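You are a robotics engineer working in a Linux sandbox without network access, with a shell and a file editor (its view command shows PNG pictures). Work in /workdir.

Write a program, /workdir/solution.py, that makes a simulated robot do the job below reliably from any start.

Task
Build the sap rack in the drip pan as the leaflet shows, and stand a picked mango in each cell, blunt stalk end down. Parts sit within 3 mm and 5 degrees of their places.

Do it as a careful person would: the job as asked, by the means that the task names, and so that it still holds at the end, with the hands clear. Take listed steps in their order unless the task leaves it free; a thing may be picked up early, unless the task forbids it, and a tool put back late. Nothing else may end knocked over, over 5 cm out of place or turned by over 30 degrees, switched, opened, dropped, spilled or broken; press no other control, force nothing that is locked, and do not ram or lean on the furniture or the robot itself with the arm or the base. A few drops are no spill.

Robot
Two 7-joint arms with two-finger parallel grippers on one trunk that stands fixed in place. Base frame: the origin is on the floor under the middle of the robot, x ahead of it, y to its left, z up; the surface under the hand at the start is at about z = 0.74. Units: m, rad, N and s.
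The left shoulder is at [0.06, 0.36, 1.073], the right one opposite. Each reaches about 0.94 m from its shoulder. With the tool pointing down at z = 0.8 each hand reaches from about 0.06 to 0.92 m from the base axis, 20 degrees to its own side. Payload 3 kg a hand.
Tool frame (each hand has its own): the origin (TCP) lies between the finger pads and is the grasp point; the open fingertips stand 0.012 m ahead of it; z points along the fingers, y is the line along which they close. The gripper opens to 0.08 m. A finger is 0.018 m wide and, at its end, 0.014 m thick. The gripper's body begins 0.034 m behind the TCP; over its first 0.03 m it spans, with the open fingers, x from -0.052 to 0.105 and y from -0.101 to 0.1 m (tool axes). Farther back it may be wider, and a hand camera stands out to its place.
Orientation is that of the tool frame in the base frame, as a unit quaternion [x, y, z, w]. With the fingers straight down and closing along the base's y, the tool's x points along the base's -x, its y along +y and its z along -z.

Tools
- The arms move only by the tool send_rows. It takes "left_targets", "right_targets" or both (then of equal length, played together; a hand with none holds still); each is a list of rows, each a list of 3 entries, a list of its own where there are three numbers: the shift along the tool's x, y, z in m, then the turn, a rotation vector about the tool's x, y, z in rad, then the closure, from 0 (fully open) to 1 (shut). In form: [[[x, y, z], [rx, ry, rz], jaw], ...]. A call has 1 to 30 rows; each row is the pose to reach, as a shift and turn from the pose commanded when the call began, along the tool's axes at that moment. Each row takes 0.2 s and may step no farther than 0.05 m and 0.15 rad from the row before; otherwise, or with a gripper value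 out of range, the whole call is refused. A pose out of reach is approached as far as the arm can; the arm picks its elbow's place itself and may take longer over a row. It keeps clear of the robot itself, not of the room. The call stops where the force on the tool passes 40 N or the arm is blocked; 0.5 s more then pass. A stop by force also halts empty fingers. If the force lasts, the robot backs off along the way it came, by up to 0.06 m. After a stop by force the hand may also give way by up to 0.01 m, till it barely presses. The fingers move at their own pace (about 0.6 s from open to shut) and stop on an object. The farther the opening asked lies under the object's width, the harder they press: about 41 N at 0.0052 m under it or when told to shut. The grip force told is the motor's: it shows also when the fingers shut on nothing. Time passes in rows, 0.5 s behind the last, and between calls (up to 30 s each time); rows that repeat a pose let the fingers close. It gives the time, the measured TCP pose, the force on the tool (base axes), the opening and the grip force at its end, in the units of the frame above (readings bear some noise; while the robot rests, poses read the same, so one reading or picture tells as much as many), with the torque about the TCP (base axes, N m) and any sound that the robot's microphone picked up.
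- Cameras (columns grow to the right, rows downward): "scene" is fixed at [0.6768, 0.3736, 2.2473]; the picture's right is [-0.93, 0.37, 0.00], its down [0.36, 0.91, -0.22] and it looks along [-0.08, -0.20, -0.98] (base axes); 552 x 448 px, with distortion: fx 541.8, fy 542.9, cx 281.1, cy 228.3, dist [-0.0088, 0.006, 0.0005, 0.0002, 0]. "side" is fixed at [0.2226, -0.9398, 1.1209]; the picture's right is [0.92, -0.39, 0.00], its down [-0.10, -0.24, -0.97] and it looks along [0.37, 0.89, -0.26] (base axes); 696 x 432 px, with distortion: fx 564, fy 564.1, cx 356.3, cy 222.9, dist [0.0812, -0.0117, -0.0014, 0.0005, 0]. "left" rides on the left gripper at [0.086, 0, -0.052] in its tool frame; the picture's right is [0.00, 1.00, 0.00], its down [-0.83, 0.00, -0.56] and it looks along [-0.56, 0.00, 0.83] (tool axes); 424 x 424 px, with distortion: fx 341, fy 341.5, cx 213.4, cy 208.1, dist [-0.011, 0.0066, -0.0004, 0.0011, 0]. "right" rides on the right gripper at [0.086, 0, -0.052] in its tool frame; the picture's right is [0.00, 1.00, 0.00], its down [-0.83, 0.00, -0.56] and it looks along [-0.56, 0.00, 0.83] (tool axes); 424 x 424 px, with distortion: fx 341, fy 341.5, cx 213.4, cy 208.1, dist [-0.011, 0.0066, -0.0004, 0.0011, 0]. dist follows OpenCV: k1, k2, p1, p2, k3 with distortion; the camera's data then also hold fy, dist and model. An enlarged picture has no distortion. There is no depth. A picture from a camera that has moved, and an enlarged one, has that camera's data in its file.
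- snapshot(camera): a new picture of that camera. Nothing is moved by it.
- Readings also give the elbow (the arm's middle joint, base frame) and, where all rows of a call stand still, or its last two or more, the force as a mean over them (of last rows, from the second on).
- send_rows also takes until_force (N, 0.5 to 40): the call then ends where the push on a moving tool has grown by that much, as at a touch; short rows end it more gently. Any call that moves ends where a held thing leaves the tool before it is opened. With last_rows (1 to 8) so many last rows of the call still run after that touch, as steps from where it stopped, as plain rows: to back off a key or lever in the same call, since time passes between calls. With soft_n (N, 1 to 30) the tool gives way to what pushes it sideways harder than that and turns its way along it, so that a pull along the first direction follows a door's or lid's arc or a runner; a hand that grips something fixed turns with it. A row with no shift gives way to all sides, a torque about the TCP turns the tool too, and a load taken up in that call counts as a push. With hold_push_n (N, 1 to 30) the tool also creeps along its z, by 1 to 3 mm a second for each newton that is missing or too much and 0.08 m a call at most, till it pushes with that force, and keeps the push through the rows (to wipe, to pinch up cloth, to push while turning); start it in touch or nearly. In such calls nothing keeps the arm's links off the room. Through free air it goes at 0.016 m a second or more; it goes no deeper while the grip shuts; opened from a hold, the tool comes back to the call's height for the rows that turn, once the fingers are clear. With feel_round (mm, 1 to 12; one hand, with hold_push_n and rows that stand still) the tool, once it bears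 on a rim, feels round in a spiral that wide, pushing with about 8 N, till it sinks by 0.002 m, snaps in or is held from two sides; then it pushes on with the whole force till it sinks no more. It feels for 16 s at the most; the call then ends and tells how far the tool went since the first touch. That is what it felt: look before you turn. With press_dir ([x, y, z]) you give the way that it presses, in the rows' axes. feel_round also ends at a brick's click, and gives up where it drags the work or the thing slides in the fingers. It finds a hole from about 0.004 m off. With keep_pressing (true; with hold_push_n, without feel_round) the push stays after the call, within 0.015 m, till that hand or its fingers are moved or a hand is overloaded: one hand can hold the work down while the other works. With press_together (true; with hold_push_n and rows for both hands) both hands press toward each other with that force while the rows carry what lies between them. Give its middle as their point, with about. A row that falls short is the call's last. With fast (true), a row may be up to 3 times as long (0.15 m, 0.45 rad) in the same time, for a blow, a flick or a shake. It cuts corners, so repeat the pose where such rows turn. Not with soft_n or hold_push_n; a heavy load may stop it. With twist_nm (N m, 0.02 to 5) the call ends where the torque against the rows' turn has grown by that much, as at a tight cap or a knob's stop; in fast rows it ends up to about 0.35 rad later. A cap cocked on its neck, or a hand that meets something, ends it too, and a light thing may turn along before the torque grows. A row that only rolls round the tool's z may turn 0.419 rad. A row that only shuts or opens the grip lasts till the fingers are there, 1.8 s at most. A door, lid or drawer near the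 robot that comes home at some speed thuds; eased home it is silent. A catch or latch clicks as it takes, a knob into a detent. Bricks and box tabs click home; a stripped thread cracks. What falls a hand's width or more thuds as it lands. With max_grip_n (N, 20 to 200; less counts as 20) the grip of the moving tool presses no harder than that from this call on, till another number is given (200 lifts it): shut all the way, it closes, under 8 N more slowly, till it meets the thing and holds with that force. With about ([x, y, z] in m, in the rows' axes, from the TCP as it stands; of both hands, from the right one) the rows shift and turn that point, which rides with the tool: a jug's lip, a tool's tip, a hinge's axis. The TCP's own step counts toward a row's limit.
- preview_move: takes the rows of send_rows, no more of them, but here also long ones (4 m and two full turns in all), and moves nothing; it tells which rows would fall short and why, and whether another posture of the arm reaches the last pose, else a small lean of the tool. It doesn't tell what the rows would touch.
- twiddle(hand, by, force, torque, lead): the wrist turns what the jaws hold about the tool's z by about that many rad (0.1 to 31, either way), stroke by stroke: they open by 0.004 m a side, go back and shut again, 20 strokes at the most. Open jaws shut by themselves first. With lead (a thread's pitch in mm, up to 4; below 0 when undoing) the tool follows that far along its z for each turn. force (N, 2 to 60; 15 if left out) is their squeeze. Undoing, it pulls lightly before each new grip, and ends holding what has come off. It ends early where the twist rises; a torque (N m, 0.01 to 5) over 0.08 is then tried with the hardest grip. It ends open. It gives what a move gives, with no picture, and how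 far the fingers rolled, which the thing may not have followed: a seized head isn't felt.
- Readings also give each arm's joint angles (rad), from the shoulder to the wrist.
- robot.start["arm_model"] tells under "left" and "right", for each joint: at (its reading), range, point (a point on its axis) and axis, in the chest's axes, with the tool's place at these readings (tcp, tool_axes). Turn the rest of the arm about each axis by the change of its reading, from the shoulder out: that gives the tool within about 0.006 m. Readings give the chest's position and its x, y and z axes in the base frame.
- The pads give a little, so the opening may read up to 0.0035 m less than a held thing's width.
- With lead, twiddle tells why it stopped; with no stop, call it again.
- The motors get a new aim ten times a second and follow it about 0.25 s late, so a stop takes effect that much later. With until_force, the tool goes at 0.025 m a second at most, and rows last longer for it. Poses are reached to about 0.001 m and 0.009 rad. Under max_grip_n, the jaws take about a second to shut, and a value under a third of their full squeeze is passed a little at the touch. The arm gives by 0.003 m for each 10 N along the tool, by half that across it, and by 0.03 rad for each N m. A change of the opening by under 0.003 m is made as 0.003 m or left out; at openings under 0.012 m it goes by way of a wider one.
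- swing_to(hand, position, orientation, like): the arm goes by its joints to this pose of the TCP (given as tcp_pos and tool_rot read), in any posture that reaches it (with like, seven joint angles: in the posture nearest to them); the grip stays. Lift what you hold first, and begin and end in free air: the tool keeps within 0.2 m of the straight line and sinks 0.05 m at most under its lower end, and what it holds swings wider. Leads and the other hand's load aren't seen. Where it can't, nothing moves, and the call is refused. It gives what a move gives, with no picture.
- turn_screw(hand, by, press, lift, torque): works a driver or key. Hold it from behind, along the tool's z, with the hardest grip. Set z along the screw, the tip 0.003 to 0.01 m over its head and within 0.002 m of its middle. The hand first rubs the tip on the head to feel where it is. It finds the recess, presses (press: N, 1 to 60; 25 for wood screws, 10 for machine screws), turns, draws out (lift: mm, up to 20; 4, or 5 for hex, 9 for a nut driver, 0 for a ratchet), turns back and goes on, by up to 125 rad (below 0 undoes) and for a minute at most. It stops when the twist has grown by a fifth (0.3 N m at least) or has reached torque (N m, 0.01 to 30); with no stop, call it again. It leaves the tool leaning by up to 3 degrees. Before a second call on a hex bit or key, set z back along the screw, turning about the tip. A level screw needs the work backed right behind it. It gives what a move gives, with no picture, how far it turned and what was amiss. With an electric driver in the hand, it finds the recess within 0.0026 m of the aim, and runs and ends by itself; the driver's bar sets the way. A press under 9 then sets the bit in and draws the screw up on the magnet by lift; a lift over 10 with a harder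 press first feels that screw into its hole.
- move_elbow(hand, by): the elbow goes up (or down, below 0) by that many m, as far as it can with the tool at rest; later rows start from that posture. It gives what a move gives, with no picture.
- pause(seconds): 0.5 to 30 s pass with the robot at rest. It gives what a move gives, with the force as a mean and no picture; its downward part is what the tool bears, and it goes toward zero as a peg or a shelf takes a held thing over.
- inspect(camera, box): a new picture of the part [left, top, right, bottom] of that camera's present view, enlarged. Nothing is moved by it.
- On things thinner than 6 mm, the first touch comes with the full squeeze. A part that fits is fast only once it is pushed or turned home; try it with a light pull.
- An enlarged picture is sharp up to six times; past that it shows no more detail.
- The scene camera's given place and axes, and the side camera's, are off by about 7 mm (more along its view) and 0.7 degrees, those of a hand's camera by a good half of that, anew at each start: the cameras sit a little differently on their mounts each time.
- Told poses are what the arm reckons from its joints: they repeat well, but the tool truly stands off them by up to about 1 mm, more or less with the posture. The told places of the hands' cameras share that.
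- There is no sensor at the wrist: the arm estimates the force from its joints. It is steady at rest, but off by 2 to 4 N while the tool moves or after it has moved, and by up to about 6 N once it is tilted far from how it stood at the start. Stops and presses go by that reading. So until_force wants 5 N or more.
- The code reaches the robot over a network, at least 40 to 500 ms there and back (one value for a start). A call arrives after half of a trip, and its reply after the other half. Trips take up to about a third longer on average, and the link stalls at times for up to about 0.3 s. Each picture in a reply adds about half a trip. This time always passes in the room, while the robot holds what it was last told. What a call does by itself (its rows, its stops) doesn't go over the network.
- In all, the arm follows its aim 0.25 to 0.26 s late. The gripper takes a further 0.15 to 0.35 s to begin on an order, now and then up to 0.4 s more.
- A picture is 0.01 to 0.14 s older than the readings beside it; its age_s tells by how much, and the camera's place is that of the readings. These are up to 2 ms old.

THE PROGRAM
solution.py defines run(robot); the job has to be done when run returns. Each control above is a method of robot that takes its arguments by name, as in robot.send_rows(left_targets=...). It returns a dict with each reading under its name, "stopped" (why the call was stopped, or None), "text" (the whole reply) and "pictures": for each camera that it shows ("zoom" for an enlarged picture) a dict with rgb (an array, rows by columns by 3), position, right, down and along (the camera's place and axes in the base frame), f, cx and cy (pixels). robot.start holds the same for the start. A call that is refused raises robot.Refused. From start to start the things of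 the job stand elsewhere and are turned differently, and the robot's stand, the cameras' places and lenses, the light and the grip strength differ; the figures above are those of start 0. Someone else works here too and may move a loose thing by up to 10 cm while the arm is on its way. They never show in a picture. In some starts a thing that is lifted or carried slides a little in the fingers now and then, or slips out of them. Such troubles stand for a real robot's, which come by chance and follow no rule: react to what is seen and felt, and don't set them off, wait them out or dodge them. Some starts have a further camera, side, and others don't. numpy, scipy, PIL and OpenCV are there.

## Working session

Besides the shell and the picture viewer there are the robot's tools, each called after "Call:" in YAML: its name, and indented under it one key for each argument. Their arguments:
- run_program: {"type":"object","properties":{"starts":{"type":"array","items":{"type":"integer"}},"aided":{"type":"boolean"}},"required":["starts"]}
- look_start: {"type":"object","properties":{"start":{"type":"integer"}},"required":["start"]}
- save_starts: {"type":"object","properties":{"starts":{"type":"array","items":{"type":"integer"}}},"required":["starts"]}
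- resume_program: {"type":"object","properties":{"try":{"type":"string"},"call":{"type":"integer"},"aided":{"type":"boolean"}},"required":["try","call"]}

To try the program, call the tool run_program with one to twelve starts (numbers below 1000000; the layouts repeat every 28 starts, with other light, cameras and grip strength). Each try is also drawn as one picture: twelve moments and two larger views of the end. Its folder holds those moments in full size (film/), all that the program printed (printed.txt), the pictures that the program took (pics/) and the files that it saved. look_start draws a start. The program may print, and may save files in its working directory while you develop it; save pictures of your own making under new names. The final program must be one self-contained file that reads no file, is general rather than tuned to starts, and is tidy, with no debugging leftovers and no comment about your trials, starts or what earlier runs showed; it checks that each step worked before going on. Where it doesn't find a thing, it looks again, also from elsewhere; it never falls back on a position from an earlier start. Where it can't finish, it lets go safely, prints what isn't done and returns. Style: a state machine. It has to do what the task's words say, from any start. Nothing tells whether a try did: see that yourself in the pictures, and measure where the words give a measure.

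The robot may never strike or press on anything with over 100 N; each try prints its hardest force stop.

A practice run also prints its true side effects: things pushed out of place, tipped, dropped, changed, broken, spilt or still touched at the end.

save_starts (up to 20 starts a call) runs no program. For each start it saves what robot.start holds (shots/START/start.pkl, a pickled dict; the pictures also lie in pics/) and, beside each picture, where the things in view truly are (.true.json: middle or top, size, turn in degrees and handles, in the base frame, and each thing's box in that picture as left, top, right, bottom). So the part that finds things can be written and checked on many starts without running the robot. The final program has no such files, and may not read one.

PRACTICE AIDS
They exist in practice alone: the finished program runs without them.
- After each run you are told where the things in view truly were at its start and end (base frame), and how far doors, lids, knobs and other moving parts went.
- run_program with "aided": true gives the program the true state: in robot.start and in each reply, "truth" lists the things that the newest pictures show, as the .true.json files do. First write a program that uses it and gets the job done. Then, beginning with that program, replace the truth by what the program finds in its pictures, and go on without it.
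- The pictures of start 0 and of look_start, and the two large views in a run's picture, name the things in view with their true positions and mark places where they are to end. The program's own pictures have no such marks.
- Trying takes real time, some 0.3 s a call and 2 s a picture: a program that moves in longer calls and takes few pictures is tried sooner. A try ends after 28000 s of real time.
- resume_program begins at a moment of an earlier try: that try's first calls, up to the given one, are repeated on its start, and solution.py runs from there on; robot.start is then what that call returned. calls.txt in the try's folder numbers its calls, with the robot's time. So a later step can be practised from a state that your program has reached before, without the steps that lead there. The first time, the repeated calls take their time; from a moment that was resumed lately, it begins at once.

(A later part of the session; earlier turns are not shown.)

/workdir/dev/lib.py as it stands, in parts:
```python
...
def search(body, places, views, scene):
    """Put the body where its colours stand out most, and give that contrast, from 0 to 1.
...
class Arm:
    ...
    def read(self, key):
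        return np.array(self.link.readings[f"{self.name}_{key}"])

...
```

```bash
cd /workdir; python3 dev/rp.py 029 | cut -c1-420; n=$(grep -n "plan " runs/029_start47/debug.txt | head -1 | cut -d: -f1); sed -n "$n,$((n+32))p" runs/029_start47/debug.txt | cut -c1-200;  tail -14 runs/029_start47/debug.txt | cut -c1-200
```

```text
029_start29 pla0r divNr pla1r rod0l ref[186] ref[186] rod1l rai0l rai1l div2r div0r div1r man3r(5,-19,up,az180) {f190 man 0.87 3,0,-2,2,0,1} L2 man2r(26,-15,un,az-45) L3 man1r(26,-15,un,az-45) L3 man0r(5,-19,up,az-90) {f228 man 0.85 3,1,-2,3,-0,1} L6 T:t92 h121,t88 h121,t88 h121,t91 h123

029_start34 manNl(37,-16,un,az119) manNl(37,-16,un,az119) {f93 man 0.71 4,1,-3,-3,2,-11} {f94 man 0.77 0,0,-1,-6,-0,-0} {f95 man 0.69 1,0,-1,-3,-4,-12} manNl(35,-20,un,az133) pla0r pla1r rod0l {f127 rod 0.83 3,0,1,0,0,-0} rod1l rai0l rai1l div0r div1r div2r man3l(10,-19,un,az0) {f205 man 0.28 -2,-0,-5,-0,11,-1} {f206 man 0.50 3,-1,-2,0,12,-3} {f207 man 0.47 2,-1,-1,0,6,-3} man3l(33,-20,un,az-30) man3l(37,-21,un,az-30

029_start38 pla0r pla1r rod0l rod1l rai0l rai1l div0r ~ins div1r div2r manNl(0,-16,up,az122) {f179 man 0.79 3,1,-2,0,-1,0} man3l(10,-19,un,az0) L4 man2r(26,-15,un,az-45) {f200 man 0.75 1,-0,-4,1,0,2} {f202 man 0.36 -0,-0,0,0,0,-0} {f203 man 0.37 0,0,-0,0,0,-0} L1 man1r(48,-15,un,az-45) {f212 man 0.89 1,0,-4,1,0,0} L3 man0r(10,-15,un,az-90) L5 T:t91 h122,t87 h123,t83 h127,t91 h123

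029_start47 manNl(-20,-26,up,az144) {f91 man 0.06 3,-0,-0,-0,-2,-2} {f92 man 0.09 1,-0,0,-0,-1,-0} {f93 man 0.33 -0,1,1,1,-4,-0} !![64] there is no way to put the mango down!! !![84] there is no way to put the mango down!! !![102] there is no way to put the mango down!! !![120] there is no way to put the mango down!! !![138] there is no way to put the mango down!! !![156] there is no way to put the mango down!! !![17

029_start62 manNl(37,-16,un,az119) manNl(37,-16,un,az119) ref[62] {f91 man 0.89 4,-0,-2,-8,4,-7} manNl(38,-20,un,az133) pla0r pla1r rod0l {f121 rod 0.91 3,-0,-0,0,0,-0} rod1l rai0l rai1l div0r div1r div2r man3l(10,-19,un,az0) {f197 man 0.50 0,-1,-0,-2,5,-0} {f198 man 0.61 0,0,0,-4,1,-0} {f199 man 0.61 1,-1,-1,-5,-0,-1} man3l(16,-19,un,az-15) {f205 man 0.53 -0,0,-0,-5,-0,0} {f207 man 0.53 -0,0,-0,-5,-0,0} L3 man2r(26,

029_start90 manNl(37,-16,un,az119) manNl(47,-16,un,az119) {f93 man 0.93 3,0,-2,-4,1,-11} manNl(44,-19,un,az137) pla0r <[108] lost send_rows [ 663. -300.  940.] > !![108] a thing has slipped out of the fingers!! pla0r pla1r rod0l rod1l rai0l rai1l div0r div1r div2l man3r(5,-19,up,az90) {f239 man 0.77 -2,-0,-0,-11,3,-0} man3r(8,-17,up,az90) {f241 man 0.90 -0,0,0,-5,-1,0} L4 man2r(38,-15,un,az-165) L1 man1r(26,-15,un,az

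[41] plan left mango seat None cost 0.5 lean -20 x -26 camx -0.9 az 144 [-0.05  0.15 -0.04  2.38  0.3   0.77  0.71]
[41] == approach cpu 40s real 110s
[42] left at [ 546.1  129.9 1042.8] F [-0.8 -0.2 -1.8] w 0.0621 g 0.1
[45] fit87 mango share 1.00 moved [-1.4   0.65  0.25 -0.01 -0.18  0.12] at [757.08 143.28 763.53] -89.0
[45] fit88 mango share 1.00 moved [-0.04  0.01  0.09 -0.01 -0.05  0.  ] at [757.08 143.33 763.62] -89.0
[47] fit89 mango share 0.96 moved [ 0.01 -0.22 -0.05 -0.01  0.16  0.03] at [756.87 143.31 763.57] -89.0
[47] fit90 mango share 0.99 moved [-0.01 -0.01 -0.04 -0.01  0.14 -0.02] at [756.86 143.31 763.53] -89.0
[47] == grasp cpu 41s real 115s
[51] left at [755.9 168.5 760.6] F [ 0.5  2.3 -0.9] w 0.0621 g 0.1
[55] left at [756.2 168.9 760.2] F [ 0.2 -0.2 -0.4] w 0.0467 g 10.2
[56] left at [755.6 169.7 786.4] F [ 0.7  0.6 -2.3] w 0.0464 g 10.0
[57] == carry cpu 41s real 118s
[61] right at [ 300.5 -580.1 1179.8] F [1.6 0.7 2. ] w 0.0799 g 0.1
[64] fit91 mango share 0.06 moved [ 3.12 -0.16 -0.39 -0.11 -2.32 -1.94] at [551.02 401.31 893.57] 52.0
[64] fit92 mango share 0.09 moved [ 1.08 -0.03  0.25 -0.19 -0.91 -0.45] at [551.68 402.1  893.97] 51.6
[64] fit93 mango share 0.33 moved [-0.16  0.51  0.6   0.57 -4.01 -0.32] at [546.2  395.85 925.26] 50.6
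[64] == choose cpu 42s real 124s
[64] SETBACK there is no way to put the mango down
[64] == recover cpu 42s real 124s
[65] right at [610.2 148.4 979.7] F [ 2.   0.7 -0.6] w 0.0799 g 0.0
[66] left at [534.4 378.1 979.5] F [-0.5  0.9 -3.9] w 0.0462 g 8.8
[66] == survey cpu 42s real 126s
[68] right at [610.1 148.4 979.7] F [2.1 1.5 0.9] w 0.0799 g 0.0
[77] == take_stock cpu 43s real 134s
[77] fit94 drip pan share 0.91 moved [-0.84  0.32  0.21 -0.01 -0.02  0.03] at [608.33  78.78 741.19] 80.4
[77] fit95 drip pan share 0.44 moved [-1.22  0.38  0.19 -0.01 -0.03  0.01] at [607.21  72.51 741.17] 80.4
[77] fit96 drip pan share 0.39 moved [-0.18  0.28  0.   -0.    0.02 -0.02] at [609.48  85.35 740.99] 80.3
[77] fit97 plate stand share 0.85 moved [-0.01  0.22  0.62  0.11  0.   -0.01] at [ 639.63 -252.15  741.39] -2.4
[77] fit98 rail rest share 0.80 moved [-0.75  0.46  0.09 -0.   -0.02 -0.26] at [760.26 415.43 739.97] -99.3
[77] fit99 leaflet share 0.63 moved [-0.89  1.06  0.05  0.   -0.   -0.11] at [949.81  22.75 740.1 ] -85.2
[78] right at [ 402.5  197.1 1203.1] F [ 0.2 -1.   1.2] w 0.0799 g 0.0
[84] fit100 drip pan share 0.87 moved [ 0.31 -0.78  0.18  0.02 -0.   -0.06] at [609.15  78.96 741.37] 80.3
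[84] fit101 drip pan share 0.16 moved [ 0.38 -0.77  0.33  0.03 -0.   -0.06] at [608.15  73.11 741.52] 80.3
[278]    leaflet None [948.27  22.58 741.16] -85.3 up 1.0
[278]    mango None [ 312.97  578.34 1218.86] -14.4 up 0.4
[278]    mango None [ 813.96 -195.43  763.54] -0.1 up 1.0
[278]    mango None [ 787.52 -103.89  763.63] -19.3 up 1.0
[278]    mango None [ 932.21 -300.69  763.53] 33.0 up 1.0
[278] == choose cpu 113s real 356s
[278] SETBACK there is no way to put the mango down
[278] == finish cpu 113s real 356s
[281] left at [548.2 398.5 851.8] F [ 0.5  1.4 -0.9] w 0.0459 g 7.8
[282] stopped: stopped in row 21 (left hand): the force on the tool changed by as much as was asked; the commanded pose now l
[282] left at [548.8 398.5 756.3] F [ 0.1  0.5 -1.9] w 0.0456 g 6.3
[283] left at [547.9 398.8 756.4] F [-0.2 -0.2 -1.2] w 0.0556 g 0.0
[284] left at [548.4 397.9 887. ] F [-0.6  0.8 -1.7] w 0.0556 g 0.0
[285] TRUTH plate [363  94  55] y98 t0 h95; plate [405 100  55] y98 t0 h95; divider [238  78  26] y98 t0 h36; divider [280  83  26] y98 t0 h36; divider [322  88  26] y98 t0 h36; rod [-355   24   21] y
```

```bash
cd /workdir; for s in 34 62 90; do echo == $s; n=$(grep -n "plan " runs/029_start$s/debug.txt | head -1 | cut -d: -f1); sed -n "$n,$((n+34))p" runs/029_start$s/debug.txt | grep -v "== " | cut -c1-150; done
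```

```text
== 34
[40] plan left mango seat None cost 6.7 lean 37 x -16 camx 0.8 az 119 [ 1.01  0.56  0.09  1.79 -0.85  1.23 -1.02]
[41] left at [ 567.1    2.8 1039.1] F [-1.6  1.4 -1.1] w 0.068 g 0.0
[44] fit87 mango share 1.00 moved [  1.55   4.2   -0.38   0.02  -0.43 -10.27] at [883.77  62.56 763.24] -94.6
[44] fit88 mango share 1.00 moved [-0.05  0.01 -0.01  0.01 -0.24 -0.06] at [883.78  62.61 763.23] -94.7
[45] left at [874.8  79.1 894.4] F [-1.3 -1.6 -2. ] w 0.068 g 0.0
[45] plan left mango seat None cost 10.1 lean 37 x -16 camx 0.8 az 119 [ 1.01  0.56  0.09  1.79 -0.85  1.23 -1.02]
[46] left at [874.8  79.1 894.5] F [-1.4 -1.7 -2. ] w 0.072 g 0.1
[49] fit89 mango share 0.99 moved [ 0.02 -0.32 -0.32  0.01 -0.33 -0.17] at [883.46  62.57 762.9 ] -94.9
[49] fit90 mango share 0.99 moved [-0.05 -0.01 -0.09  0.01 -0.21  0.03] at [883.46  62.6  762.81] -94.9
[51] fit91 mango share 0.97 moved [ 0.39  1.08  0.97 -0.01  0.09  0.1 ] at [884.49  62.26 763.85] -94.8
[51] fit92 mango share 1.00 moved [-0.04 -0.    0.34 -0.   -0.05  0.05] at [884.49  62.33 764.18] -94.7
[55] left at [880.7  75.8 764.5] F [-0.8  0.2 -1.9] w 0.072 g 0.1
[59] left at [880.4  76.4 764.3] F [ 0.2 -0.6 -2.1] w 0.05 g 17.8
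[60] left at [881.4  76.4 790.1] F [ 0.2 -1.3 -4.1] w 0.049 g 14.5
[67] right at [ 300.  -579.9 1180. ] F [0.1 1.  1. ] w 0.0799 g 0.1
[71] fit93 mango share 0.71 moved [  3.89   0.72  -2.84  -3.38   1.84 -10.96] at [ 460.73 -103.43  891.29] 18.1
[71] fit94 mango share 0.77 moved [ 0.17  0.02 -0.77 -5.79 -0.05 -0.19] at [ 460.95 -103.37  890.54] 17.9
[71] fit95 mango share 0.69 moved [  0.87   0.06  -0.88  -3.39  -3.8  -12.34] at [ 460.73 -103.46  891.11] 17.9
[71] plan left mango seat None cost 0.8 lean 35 x -20 camx 0.8 az 133 [ 0.26  0.24 -0.02  2.31 -1.31  0.63 -0.62]
[76] right at [ 299.8 -580.  1180.4] F [0.8 0.3 0.8] w 0.0799 g 0.1
[79] fit96 mango share 0.64 moved [ 0.23 -0.04 -0.87 -3.92 -0.45  0.24] at [617.39 294.05 893.38] 47.2
[79] fit97 mango share 0.61 moved [-0.15 -0.09  0.13 -3.15  0.02  0.02] at [617.27 293.93 893.52] 47.2
[79] fit98 mango share 0.64 moved [ 0.23 -0.04 -0.87 -3.92 -0.45  0.24] at [617.39 294.05 893.38] 47.2
[82] fit99 mango share 0.63 moved [-0.41 -0.13  0.06 -3.14 -0.43  0.07] at [617.82 292.77 791.61] 46.8
[82] fit100 mango share 0.63 moved [-0.05  0.01 -0.02 -1.74 -0.08 -0.05] at [617.79 292.74 791.58] 46.8
[82] fit101 mango share 0.63 moved [-0.41 -0.13  0.06 -3.14 -0.43  0.07] at [617.82 292.77 791.61] 46.8
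[86] left at [606.2 277.1 769.2] F [-2.8 -1.3 -2.3] w 0.049 g 13.8
== 62
[40] plan left mango seat None cost 6.9 lean 37 x -16 camx 0.8 az 119 [ 1.01  0.56  0.09  1.79 -0.85  1.23 -1.02]
[41] left at [ 559.1   -6.7 1053. ] F [-0.4  0.3 -0.9] w 0.0679 g 0.2
[44] fit85 mango share 1.00 moved [ 2.79  4.19 -0.28  0.02 -0.4  -9.95] at [883.81  62.17 763.39] -94.8
[44] fit86 mango share 1.00 moved [-0.05  0.    0.    0.01 -0.25 -0.02] at [883.81  62.22 763.38] -94.8
[45] left at [874.9  79.5 893.9] F [-0.3  1.2 -3.3] w 0.0679 g 0.0
[45] plan left mango seat None cost 10.2 lean 37 x -16 camx 0.8 az 119 [ 1.01  0.56  0.09  1.79 -0.85  1.23 -1.02]
[46] left at [874.9  79.5 893.9] F [-0.3  1.1 -3.3] w 0.072 g 0.1
[49] fit87 mango share 1.00 moved [ 0.05 -0.23  0.09  0.   -0.17 -0.05] at [883.58  62.2  763.47] -94.9
[49] fit88 mango share 1.00 moved [-0.02  0.    0.08  0.   -0.15  0.02] at [883.58  62.23 763.54] -94.9
[51] fit89 mango share 0.95 moved [-0.7   0.34  0.41 -0.    0.03  0.11] at [883.97  62.94 763.87] -94.7
[51] fit90 mango share 0.97 moved [-0.02 -0.    0.12 -0.   -0.01  0.03] at [883.97  62.98 763.99] -94.7
[55] left at [880.6  77.4 764.2] F [ 0.4  0.1 -2.2] w 0.072 g 0.1
[59] left at [880.4  77.2 763.8] F [-1.  -0.1 -1.3] w 0.0493 g 16.1
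[60] left at [880.1  77.2 790. ] F [ 1.1 -0.8 -4.6] w 0.049 g 15.1
[62] REFUSED swing_to swing_to was refused: it found no way there; nothing moved
[68] right at [ 300.1 -579.9 1179.8] F [ 0.3 -0.8  1.4] w 0.08 g 0.0
[72] fit91 mango share 0.89 moved [ 4.04 -0.06 -2.36 -7.7   3.7  -6.86] at [ 460.77 -103.6   891.8 ] 22.2
[72] plan left mango seat None cost 0.9 lean 38 x -20 camx 0.8 az 133 [ 0.28  0.25 -0.02  2.31 -1.38  0.67 -0.61]
[77] right at [ 300.  -580.2 1180. ] F [0.4 0.  1. ] w 0.08 g 0.0
[80] fit92 mango share 0.95 moved [ 0.13 -0.07 -0.51  0.26 -0.02 -0.03] at [618.17 293.22 893.26] 46.4
[83] fit93 mango share 0.89 moved [-0.29  0.    0.13 -1.7  -0.17  0.  ] at [617.15 292.53 791.38] 46.5
[87] left at [604.8 277.8 765.7] F [ 2.9  1.6 -1.1] w 0.0489 g 14.7
[88] left at [604.4 277.4 765.8] F [ 3.   2.3 -1.2] w 0.0589 g 0.1
[89] left at [604.2 277.6 805.6] F [ 0.7 -0.5 -3.7] w 0.0589 g 0.0
[90] plan right end plate seat 0 cost 0.5 lean 0 x 0 camx -1.0 az 0 [ 0.45  0.94  0.05  0.91 -0.04  1.29 -0.67]
== 90
[40] plan left mango seat None cost 10.4 lean 37 x -16 camx 0.8 az 119 [ 1.01  0.56  0.09  1.79 -0.85  1.23 -1.03]
[41] left at [ 561.8   -7.2 1049.1] F [-2.   2.6  0.6] w 0.0722 g 0.1
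[44] fit87 mango share 1.00 moved [-2.87  0.56  0.23  0.01 -0.21 -0.2 ] at [883.81  62.   763.3 ] -94.8
[44] fit88 mango share 1.00 moved [-0.02  0.    0.17  0.01 -0.22  0.01] at [883.81  62.04 763.46] -94.8
[45] left at [879.4  72.5 894.3] F [-1.1  1.3  0.4] w 0.0722 g 0.0
[45] plan left mango seat None cost 12.9 lean 47 x -16 camx 0.7 az 119 [ 1.08  0.61  0.06  1.77 -0.97  1.33 -0.95]
[46] left at [879.4  72.5 894.2] F [-1.1  1.3  0.4] w 0.0722 g 0.1
[49] fit89 mango share 1.00 moved [ 0.15 -0.06  0.26  0.01 -0.12 -0.15] at [883.74  61.93 763.74] -94.9
[49] fit90 mango share 1.00 moved [-0.03  0.    0.13  0.01 -0.15  0.01] at [883.75  61.97 763.87] -94.9
[51] fit91 mango share 0.92 moved [-0.04 -0.09  0.04  0.   -0.03  0.24] at [883.66  62.02 763.9 ] -94.7
[51] fit92 mango share 0.91 moved [-0.01  0.    0.02 -0.   -0.03  0.01] at [883.66  62.04 763.93] -94.7
[55] left at [880.   76.2 764. ] F [-1.4 -0.6  1.2] w 0.0722 g 0.1
[59] left at [880.4  76.  764.1] F [-1.   2.4  1.8] w 0.0503 g 16.2
[60] left at [880.   76.2 789.4] F [-1.1  0.6 -0.4] w 0.05 g 15.8
[67] right at [ 300.3 -579.7 1180. ] F [ 1.   0.1 -1.9] w 0.0799 g 0.1
[71] fit93 mango share 0.93 moved [  3.19   0.24  -2.4   -4.02   1.46 -10.76] at [ 460.33 -105.99  891.64] 18.1
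[71] plan left mango seat None cost 1.3 lean 44 x -19 camx 0.7 az 137 [ 0.35  0.11  0.02  2.52 -1.43  0.83 -0.29]
[76] right at [ 299.7 -580.  1180. ] F [1.1 0.6 0.2] w 0.0799 g 0.1
[80] fit94 mango share 0.90 moved [ 0.34 -0.04 -0.46  1.03  0.05  0.07] at [538.5  291.74 893.25] 50.7
[83] fit95 mango share 0.97 moved [-0.06 -0.01  0.06  0.87  0.07  0.14] at [537.48 292.32 790.77] 50.8
[87] left at [525.4 276.9 767.9] F [-0.6  1.6 -0.1] w 0.05 g 15.3
[88] left at [525.6 276.9 768.1] F [-0.5  1.3  4.1] w 0.0599 g 0.4
[89] left at [525.5 277.2 808.1] F [-0.9  0.2  2. ] w 0.0599 g 0.1
[90] plan right end plate seat 0 cost 0.5 lean 0 x 0 camx -1.0 az 0 [ 0.45  0.93  0.05  0.93 -0.05  1.28 -0.67]
```

```bash
cd /workdir; cat dev/m11.py; python3 dev/m11.py 029_start47:91 029_start47:93; cat dev/rp.py; python3 dev/rp.py 029 | grep start34 | cut -c380-1200
```

```text
# python3 dev/m11.py run:fit ... -> full-size overlays of all views (after the fit)
import sys; sys.path.insert(0,'/workdir/dev')
from rep import *
ims=[]
for a in sys.argv[1:]:
    run,n=a.split(':')
    job,free,views,B=refit(run,int(n))
    r=fit(free,views,B); print(a,[(b.kind.name,round(s,2)) for b,s in r.items()])
    show=[b for b in free if b.kind is not PAN] or list(free)
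    for v in views:
        ims.append(overlay(v,show,B))
while len(ims)%2: ims.append(0*ims[0])
cv2.imwrite('/tmp/a.png',np.vstack([np.hstack(ims[k:k+2]) for k in range(0,len(ims),2)]))
029_start47:91 [('mango', np.float64(0.06))]
029_start47:93 [('mango', np.float64(0.33))]
# compact report of runs:  python3 dev/rp.py 023
import sys,glob,re
for d in sorted(sum((glob.glob(f'runs/{p}*') for p in sys.argv[1:]),[]),key=lambda d:(d[:8],int(d.split('start')[1]))):
    try: L=open(d+'/debug.txt').read().split('\n')
    except FileNotFoundError: print(d,'no debug'); continue
    out=[];state=''
    for l in L:
        n=re.match(r'\[(\d+)\]',l); n=n.group(1) if n else ''
        if '== ' in l: state=l.split()[2]
        if ' plan ' in l:
            m=re.search(r'plan (\w)\w+ (?:\w+ )?(\w+) seat (\w+) cost ([\d.]+) lean (-?\d+) x (-?\d+) camx (\S+) az (-?\d+)',l)
            out.append(f'{m[2][:3]}{m[3][0]}{m[1]}'+(f'({m[5]},{m[6]},{"up" if m[7][0]=="-" else "un"},az{m[8]})' if m[2]=='mango' else ''))
        elif 'SETBACK' in l: out.append(f'!![{n}]{l.split("SETBACK")[1][:60]}!!')
        elif 'REFUSED' in l: out.append(f'ref[{n}]')
        elif 'stopped:' in l: out.append(f'~{state[:3]}')
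        elif 'lean' in l and 'in pan' in l: out.append('L'+l.split('lean')[1].strip())
        elif 'OFFSEAT' in l: out.append(f'<[{n}]{l.split(chr(93),1)[1]}>')
        elif 'NOWATCH' in l: out.append('NOWATCH')
        elif 'Traceback' in l: out.append('CRASH')
        elif 'NOTE' in l: out.append(f'<[{n}]{l.split("NOTE")[1]}>')
        elif 'TRUTH' in l: out.append('T:'+','.join(re.findall(r'mango [^;]* (t\d+ h\d+)',l)))
        elif re.search(r'fit\d+ ',l) and state in('carry','insert'):
            m=re.search(r'fit(\d+) (?:\w+ )?(\w+) share ([\d.]+) moved \[([^]]*)\]',l); v=[float(x) for x in m[4].split()]
            if max(map(abs,v[:3]))>2.5 or max(map(abs,v[3:]))>4 or float(m[3])<(0.25 if m[2]=='rod' else 0.42): out.append(f'{{f{m[1]} {m[2][:3]} {m[3]} '+','.join(f'{x:.0f}' for x in v)+'}')
    print(d[5:],' '.join(out)); print()
3l(33,-20,un,az-30) man3l(37,-21,un,az-30) man3l(37,-21,un,az-15) man3l(37,-21,un,az-15) L4 man2r(26,-15,un,az-135) {f233 man 0.78 2,-0,-3,-2,2,1} {f234 pan 0.70 -3,1,-0,-0,0,0} L19 man1r(20,-15,up,az180) {f247 man 0.64 3,0,-1,3,1,-1} L10 man0r(26,-15,un,az-135) {f263 man 0.89 1,-0,-4,2,1,1} L15 T:t75 h134,t78 h126,t75 h134,t92 h121
```

View /tmp/a.png

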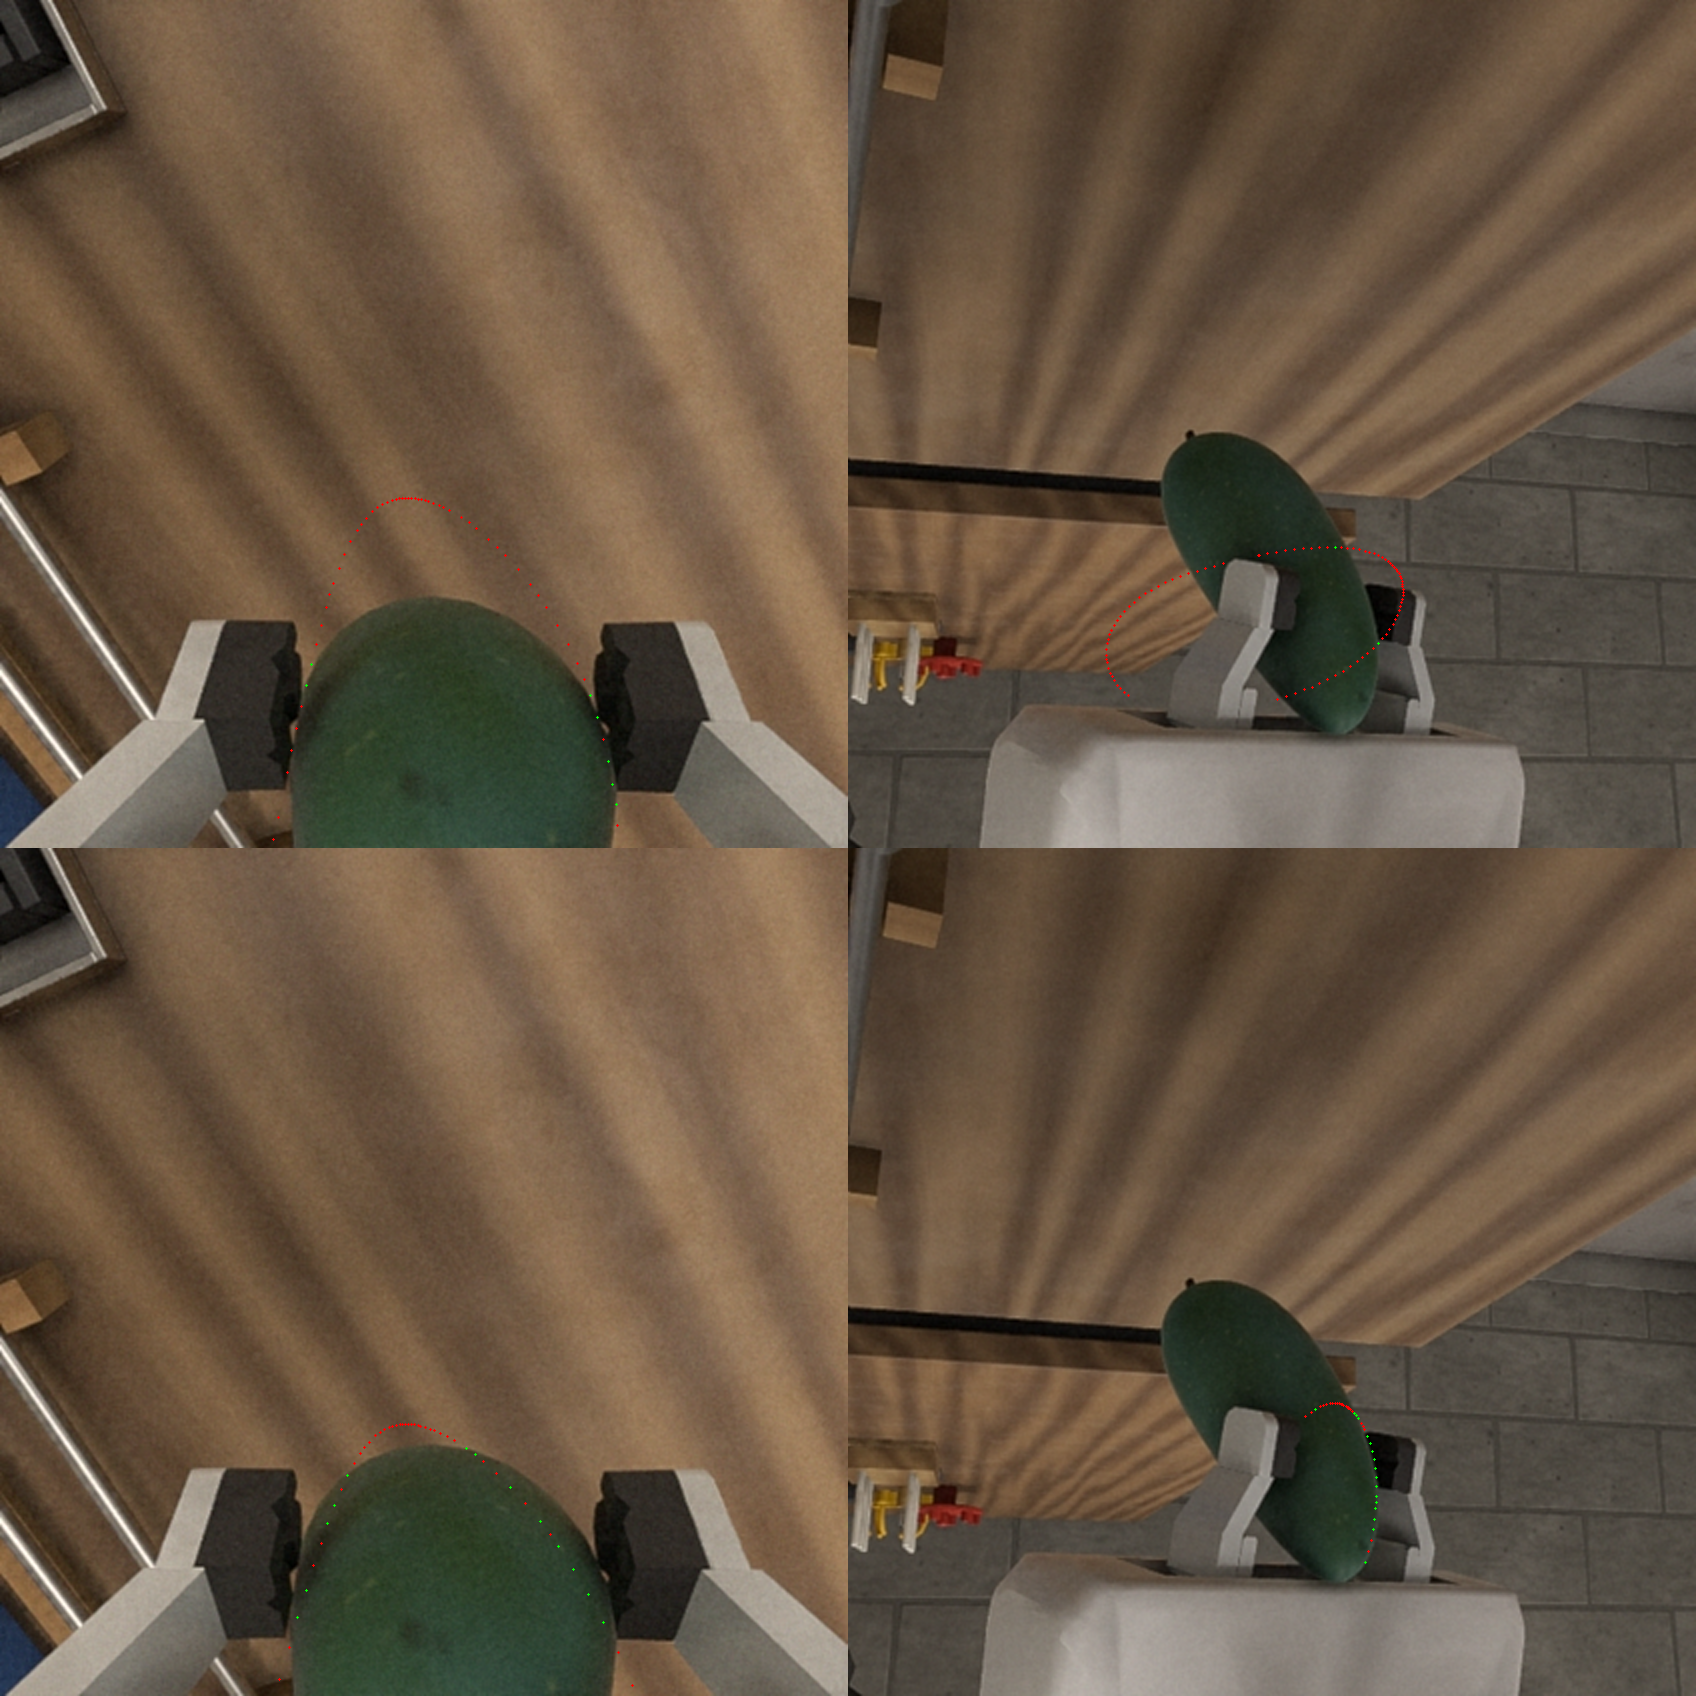

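```bash
cd /workdir; cat > dev/m20.py <<'E'
import glob,re,sys
rows=[]
for d in sorted(sum((glob.glob(f'runs/{p}*') for p in sys.argv[1:]),[])):
    try: L=open(d+'/debug.txt').read().split('\n')
    except FileNotFoundError: continue
    T={}
    for l in L:
        if 'TRUTH' in l:
            for m in re.finditer(r'mango \[([^]]*)\] y(-?\d+) t(-?\d+) h(\d+)',l):
                p=[int(v) for v in m[1].split()]; T[p[0]]=(p,int(m[3]),int(m[4]))
    g=None;last=None
    for l in L:
        m=re.search(r'plan (\w)\w+ mango seat (\d) cost ([\d.]+) lean (-?\d+) x (-?\d+) camx (\S+) az (-?\d+)',l)
        if m: last=m
        m=re.search(r' w (0.0[45]\d*) g (\d+\.\d)',l)
        if m and float(m[2])>3: g=(float(m[1])*1000,float(m[2]))
        m=re.search(r'mango in pan \[([^]]*)\] axis \[([^]]*)\] lean (\d+)',l)
        if m and last:
            p=[float(v) for v in m[1].split()]; a=[float(v) for v in m[2].split()]
            k=min(T,key=lambda k:abs(abs(k)-abs(p[0]))+50*(k*p[0]<0)*0) if T else None
            rows.append((int(last[7]),d[5:],int(last[2]),int(last[4]),int(last[5]),float(last[3]),int(m[3]),a[:2],round(p[2]),g))
for r in sorted(rows,key=lambda r:(r[0]%180,r[0])): print(*r)
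E
python3 dev/m20.py 027 028 029 | awk '{k=($1+360)%360; s[k]=s[k]" "$7} END {for (k in s) print k":"s[k]}' | sort -n;  python3 dev/m20.py 027 028 029 | awk '$7>=9'
```

```text
0: 2 5 1 7 4
15: 2 1
45: 2 16 16
90: 4 5 5 6 4
105: 7
135: 6 2 3
180: 3 6 3 1 1 2 10 3
195: 13 2 1 13
225: 2 19 15 20 16 17
255: 7 5
270: 4 3 6 5 2 6 5
285: 5 5 4 3
315: 4 2 2 2 1 1 2 3 2 2 3 3 1 2 1 2 3 2 2 2 3 3 2 1 2 1 2 3 3 1 3
330: 1
345: 4 3
180 029_start34 1 20 -15 3.8 10 [0.0, 0.17] 98 (48.2, 12.4)
-165 027_start39 1 27 -22 1.8 13 [0.0, 0.23] 100 (49.099999999999994, 10.9)
-165 029_start90 0 26 -19 4.3 13 [0.04, 0.22] 98 (48.099999999999994, 11.5)
-135 029_start34 2 26 -15 5.0 19 [-0.22, 0.23] 99 (49.0, 10.7)
-135 029_start34 0 26 -15 5.2 15 [-0.23, 0.13] 98 (49.7, 13.8)
-135 029_start62 2 26 -15 5.2 20 [-0.26, 0.22] 99 (49.0, 12.3)
-135 029_start62 0 26 -15 5.2 16 [-0.24, 0.13] 98 (49.0, 12.7)
-135 029_start90 1 26 -15 5.0 17 [-0.23, 0.17] 99 (49.6, 13.3)
45 028_start35 2 26 -15 5.7 16 [0.22, -0.17] 100 (49.8, 11.8)
45 028_start45 1 48 -15 5.1 16 [0.24, -0.13] 99 (49.8, 14.9)
```

```bash
cd /workdir; n=$(grep -n "plan left mango seat 3" runs/029_start34/debug.txt | head -1 | cut -d: -f1); sed -n "$n,$((n+62))p" runs/029_start34/debug.txt | grep -v "== " | cut -c1-150; python3 dev/m11.py 029_start34:207 029_start34:213
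```

```text
[438] plan left mango seat 3 cost 2.6 lean 10 x -19 camx 1.0 az 0 [-0.05  0.4   0.2   2.05  1.19  1.57 -2.36]
[440] left at [ 300.   579.9 1179.8] F [-0.5 -2.  -0.3] w 0.0641 g 0.0
[443] fit192 mango share 0.59 moved [ 0.63  1.63  0.06 -0.    0.18 -0.47] at [617.17 295.13 763.63] 46.4
[443] fit193 mango share 0.62 moved [0.05 0.15 0.1  0.   0.19 0.04] at [617.09 295.26 763.61] 46.4
[443] fit194 mango share 0.21 moved [-0.22  1.06  0.12 -0.    0.09  0.03] at [621.87 290.31 763.36] 51.6
[443] fit195 mango share 0.25 moved [-0.07  0.66 -0.18  0.    0.04  0.53] at [629.68 286.71 763.32] -133.1
[443] fit196 mango share 0.24 moved [ 0.95 -0.69  0.02 -0.    0.   -2.69] at [621.13 293.96 763.59] -125.6
[443] fit197 mango share 0.60 moved [-0.02  0.03  0.13  0.    0.22 -0.04] at [617.05 295.25 763.73] 46.4
[445] fit198 mango share 0.53 moved [-0.07 -0.65 -0.   -0.    0.22  0.33] at [617.47 294.75 763.72] 46.7
[445] fit199 mango share 0.52 moved [ 0.01 -0.05  0.03 -0.    0.22  0.1 ] at [617.52 294.72 763.53] 46.8
[445] fit200 mango share 0.23 moved [ 0.51  0.2   0.08 -0.    0.04  1.38] at [621.95 299.03 763.47] 50.6
[445] fit201 mango share 0.24 moved [-0.63  0.08  0.02 -0.   -0.01 -1.05] at [618.07 294.95 763.45] -155.6
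[445] fit202 mango share 0.25 moved [ 0.02  0.58  0.15 -0.   -0.05 -1.96] at [620.96 295.04 763.35] -120.7
[445] fit203 mango share 0.51 moved [ 0.    0.01  0.03 -0.    0.22 -0.05] at [617.51 294.73 763.56] 46.7
[449] left at [604.4 281.2 761.3] F [-1.5 -2.1 -0.4] w 0.0641 g 0.2
[453] left at [604.6 280.7 761. ] F [-0.8 -0.9 -1.5] w 0.0472 g 7.2
[454] left at [604.4 281.2 786.9] F [-1.7 -1.6 -2.9] w 0.0472 g 6.9
[461] right at [ 300.2 -579.9 1180. ] F [ 0.1 -0.7  1.4] w 0.0799 g 0.0
[465] fit204 drip pan share 0.79 moved [ 0.02 -0.19 -0.05  0.   -0.02  0.17] at [630.42  53.3  739.99] 156.9
[465] fit205 mango share 0.28 moved [-2.12 -0.4  -4.68 -0.32 10.72 -0.51] at [533.9   90.37 975.75] -112.3
[465] fit206 mango share 0.50 moved [ 2.68 -0.58 -1.77  0.34 11.96 -3.16] at [533.56  88.07 973.46] -104.8
[465] fit207 mango share 0.47 moved [ 1.72 -1.04 -0.67  0.14  6.33 -3.48] at [533.64  87.95 973.12] -104.8
[465] plan left mango seat 3 cost 0.4 lean 33 x -20 camx 0.8 az -30 [ 0.1   0.47  0.18  1.73  0.64  1.68 -2.26]
[470] right at [ 299.8 -580.6 1180.3] F [0.8 0.  0.5] w 0.0799 g 0.1
[473] fit208 drip pan share 0.84 moved [-0.31 -0.   -0.08 -0.01 -0.02 -0.01] at [630.71  53.18 739.91] 156.9
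[473] fit209 mango share 0.70 moved [-0.26 -0.31  0.19 -0.91  0.71  0.63] at [536.31  94.06 973.78] -178.5
[473] fit210 mango share 0.72 moved [ 0.14 -0.09 -0.03 -0.78  0.33  0.07] at [536.34  93.97 973.64] -171.6
[473] fit211 mango share 0.73 moved [ 0.43 -0.47 -0.7  -3.41 -1.15  0.06] at [536.65  94.29 972.44] -139.5
[473] plan left mango seat 3 cost 0.4 lean 37 x -21 camx 0.8 az -30 [ 0.14  0.46  0.17  1.72  0.56  1.67 -2.28]
[477] right at [ 300.7 -580.1 1180.1] F [0.  0.1 1.2] w 0.0799 g 0.0
[480] fit212 drip pan share 0.86 moved [-0.04  0.   -0.01 -0.01 -0.02 -0.01] at [630.75  53.16 739.9 ] 156.9
[480] fit213 mango share 0.68 moved [ 0.43 -0.16 -0.49 -3.09 -0.33  0.33] at [535.44  93.54 972.81] 117.0
[480] fit214 mango share 0.71 moved [-0.22  0.04  0.12 -2.76 -0.09  0.04] at [535.5   93.65 973.03] 109.7
[480] fit215 mango share 0.68 moved [ 0.43 -0.16 -0.49 -3.09 -0.33  0.33] at [535.44  93.54 972.81] 117.0
[480] plan left mango seat 3 cost 0.4 lean 37 x -21 camx 0.8 az -15 [ 0.11  0.39  0.17  1.82  0.66  1.57 -2.23]
[484] right at [ 299.9 -580.  1180.3] F [ 1.  -0.9  0.9] w 0.0799 g 0.0
[487] fit216 drip pan share 0.87 moved [ 0.35 -0.02 -0.06  0.    0.01  0.04] at [630.43  53.32 739.84] 156.9
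[487] fit217 mango share 0.72 moved [-0.58  0.24  0.49 -2.84 -0.24 -0.2 ] at [535.35  94.18 974.29] 63.0
[487] fit218 mango share 0.81 moved [-0.02  0.14  0.12 -3.71  0.03 -0.07] at [535.3   94.36 974.31] 18.7
[487] fit219 mango share 0.72 moved [-0.58  0.24  0.49 -2.84 -0.24 -0.2 ] at [535.35  94.18 974.29] 63.0
[487] plan left mango seat 3 cost 0.4 lean 37 x -21 camx 0.8 az -15 [ 0.13  0.44  0.17  1.74  0.59  1.64 -2.27]
[491] right at [ 300.6 -579.9 1180.5] F [0.8 0.1 0.3] w 0.0799 g 0.1
[494] fit220 drip pan share 0.86 moved [-0.31  0.02 -0.07 -0.   -0.01 -0.08] at [630.71  53.18 739.77] 156.8
[494] fit221 mango share 0.78 moved [ 0.04 -0.08 -0.17 -2.53  0.06  0.15] at [535.6   93.51 973.05] -157.8
[497] fit222 drip pan share 0.81 moved [ 0.4   0.18 -0.23  0.01 -0.01 -0.03] at [630.27  53.17 739.54] 156.8
[497] fit223 mango share 0.73 moved [-0.51  0.02  0.02  0.08 -0.18 -0.1 ] at [536.27  94.46 914.48] 80.9
[497] fit224 mango share 0.73 moved [-0.04  0.02  0.09  0.05  0.04 -0.04] at [536.32  94.55 914.53] 76.1
[497] fit225 mango share 0.73 moved [-0.51  0.02  0.02  0.08 -0.18 -0.1 ] at [536.27  94.46 914.48] 80.9
[501] left at [533.4  92.3 862.7] F [-0.8  0.  -2.7] w 0.0472 g 7.0
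[502] left at [533.5  92.2 862.9] F [-1.2 -0.8 -1.6] w 0.0569 g 0.1
029_start34:207 [('mango', np.float64(0.47))]
029_start34:213 [('mango', np.float64(0.68))]
```

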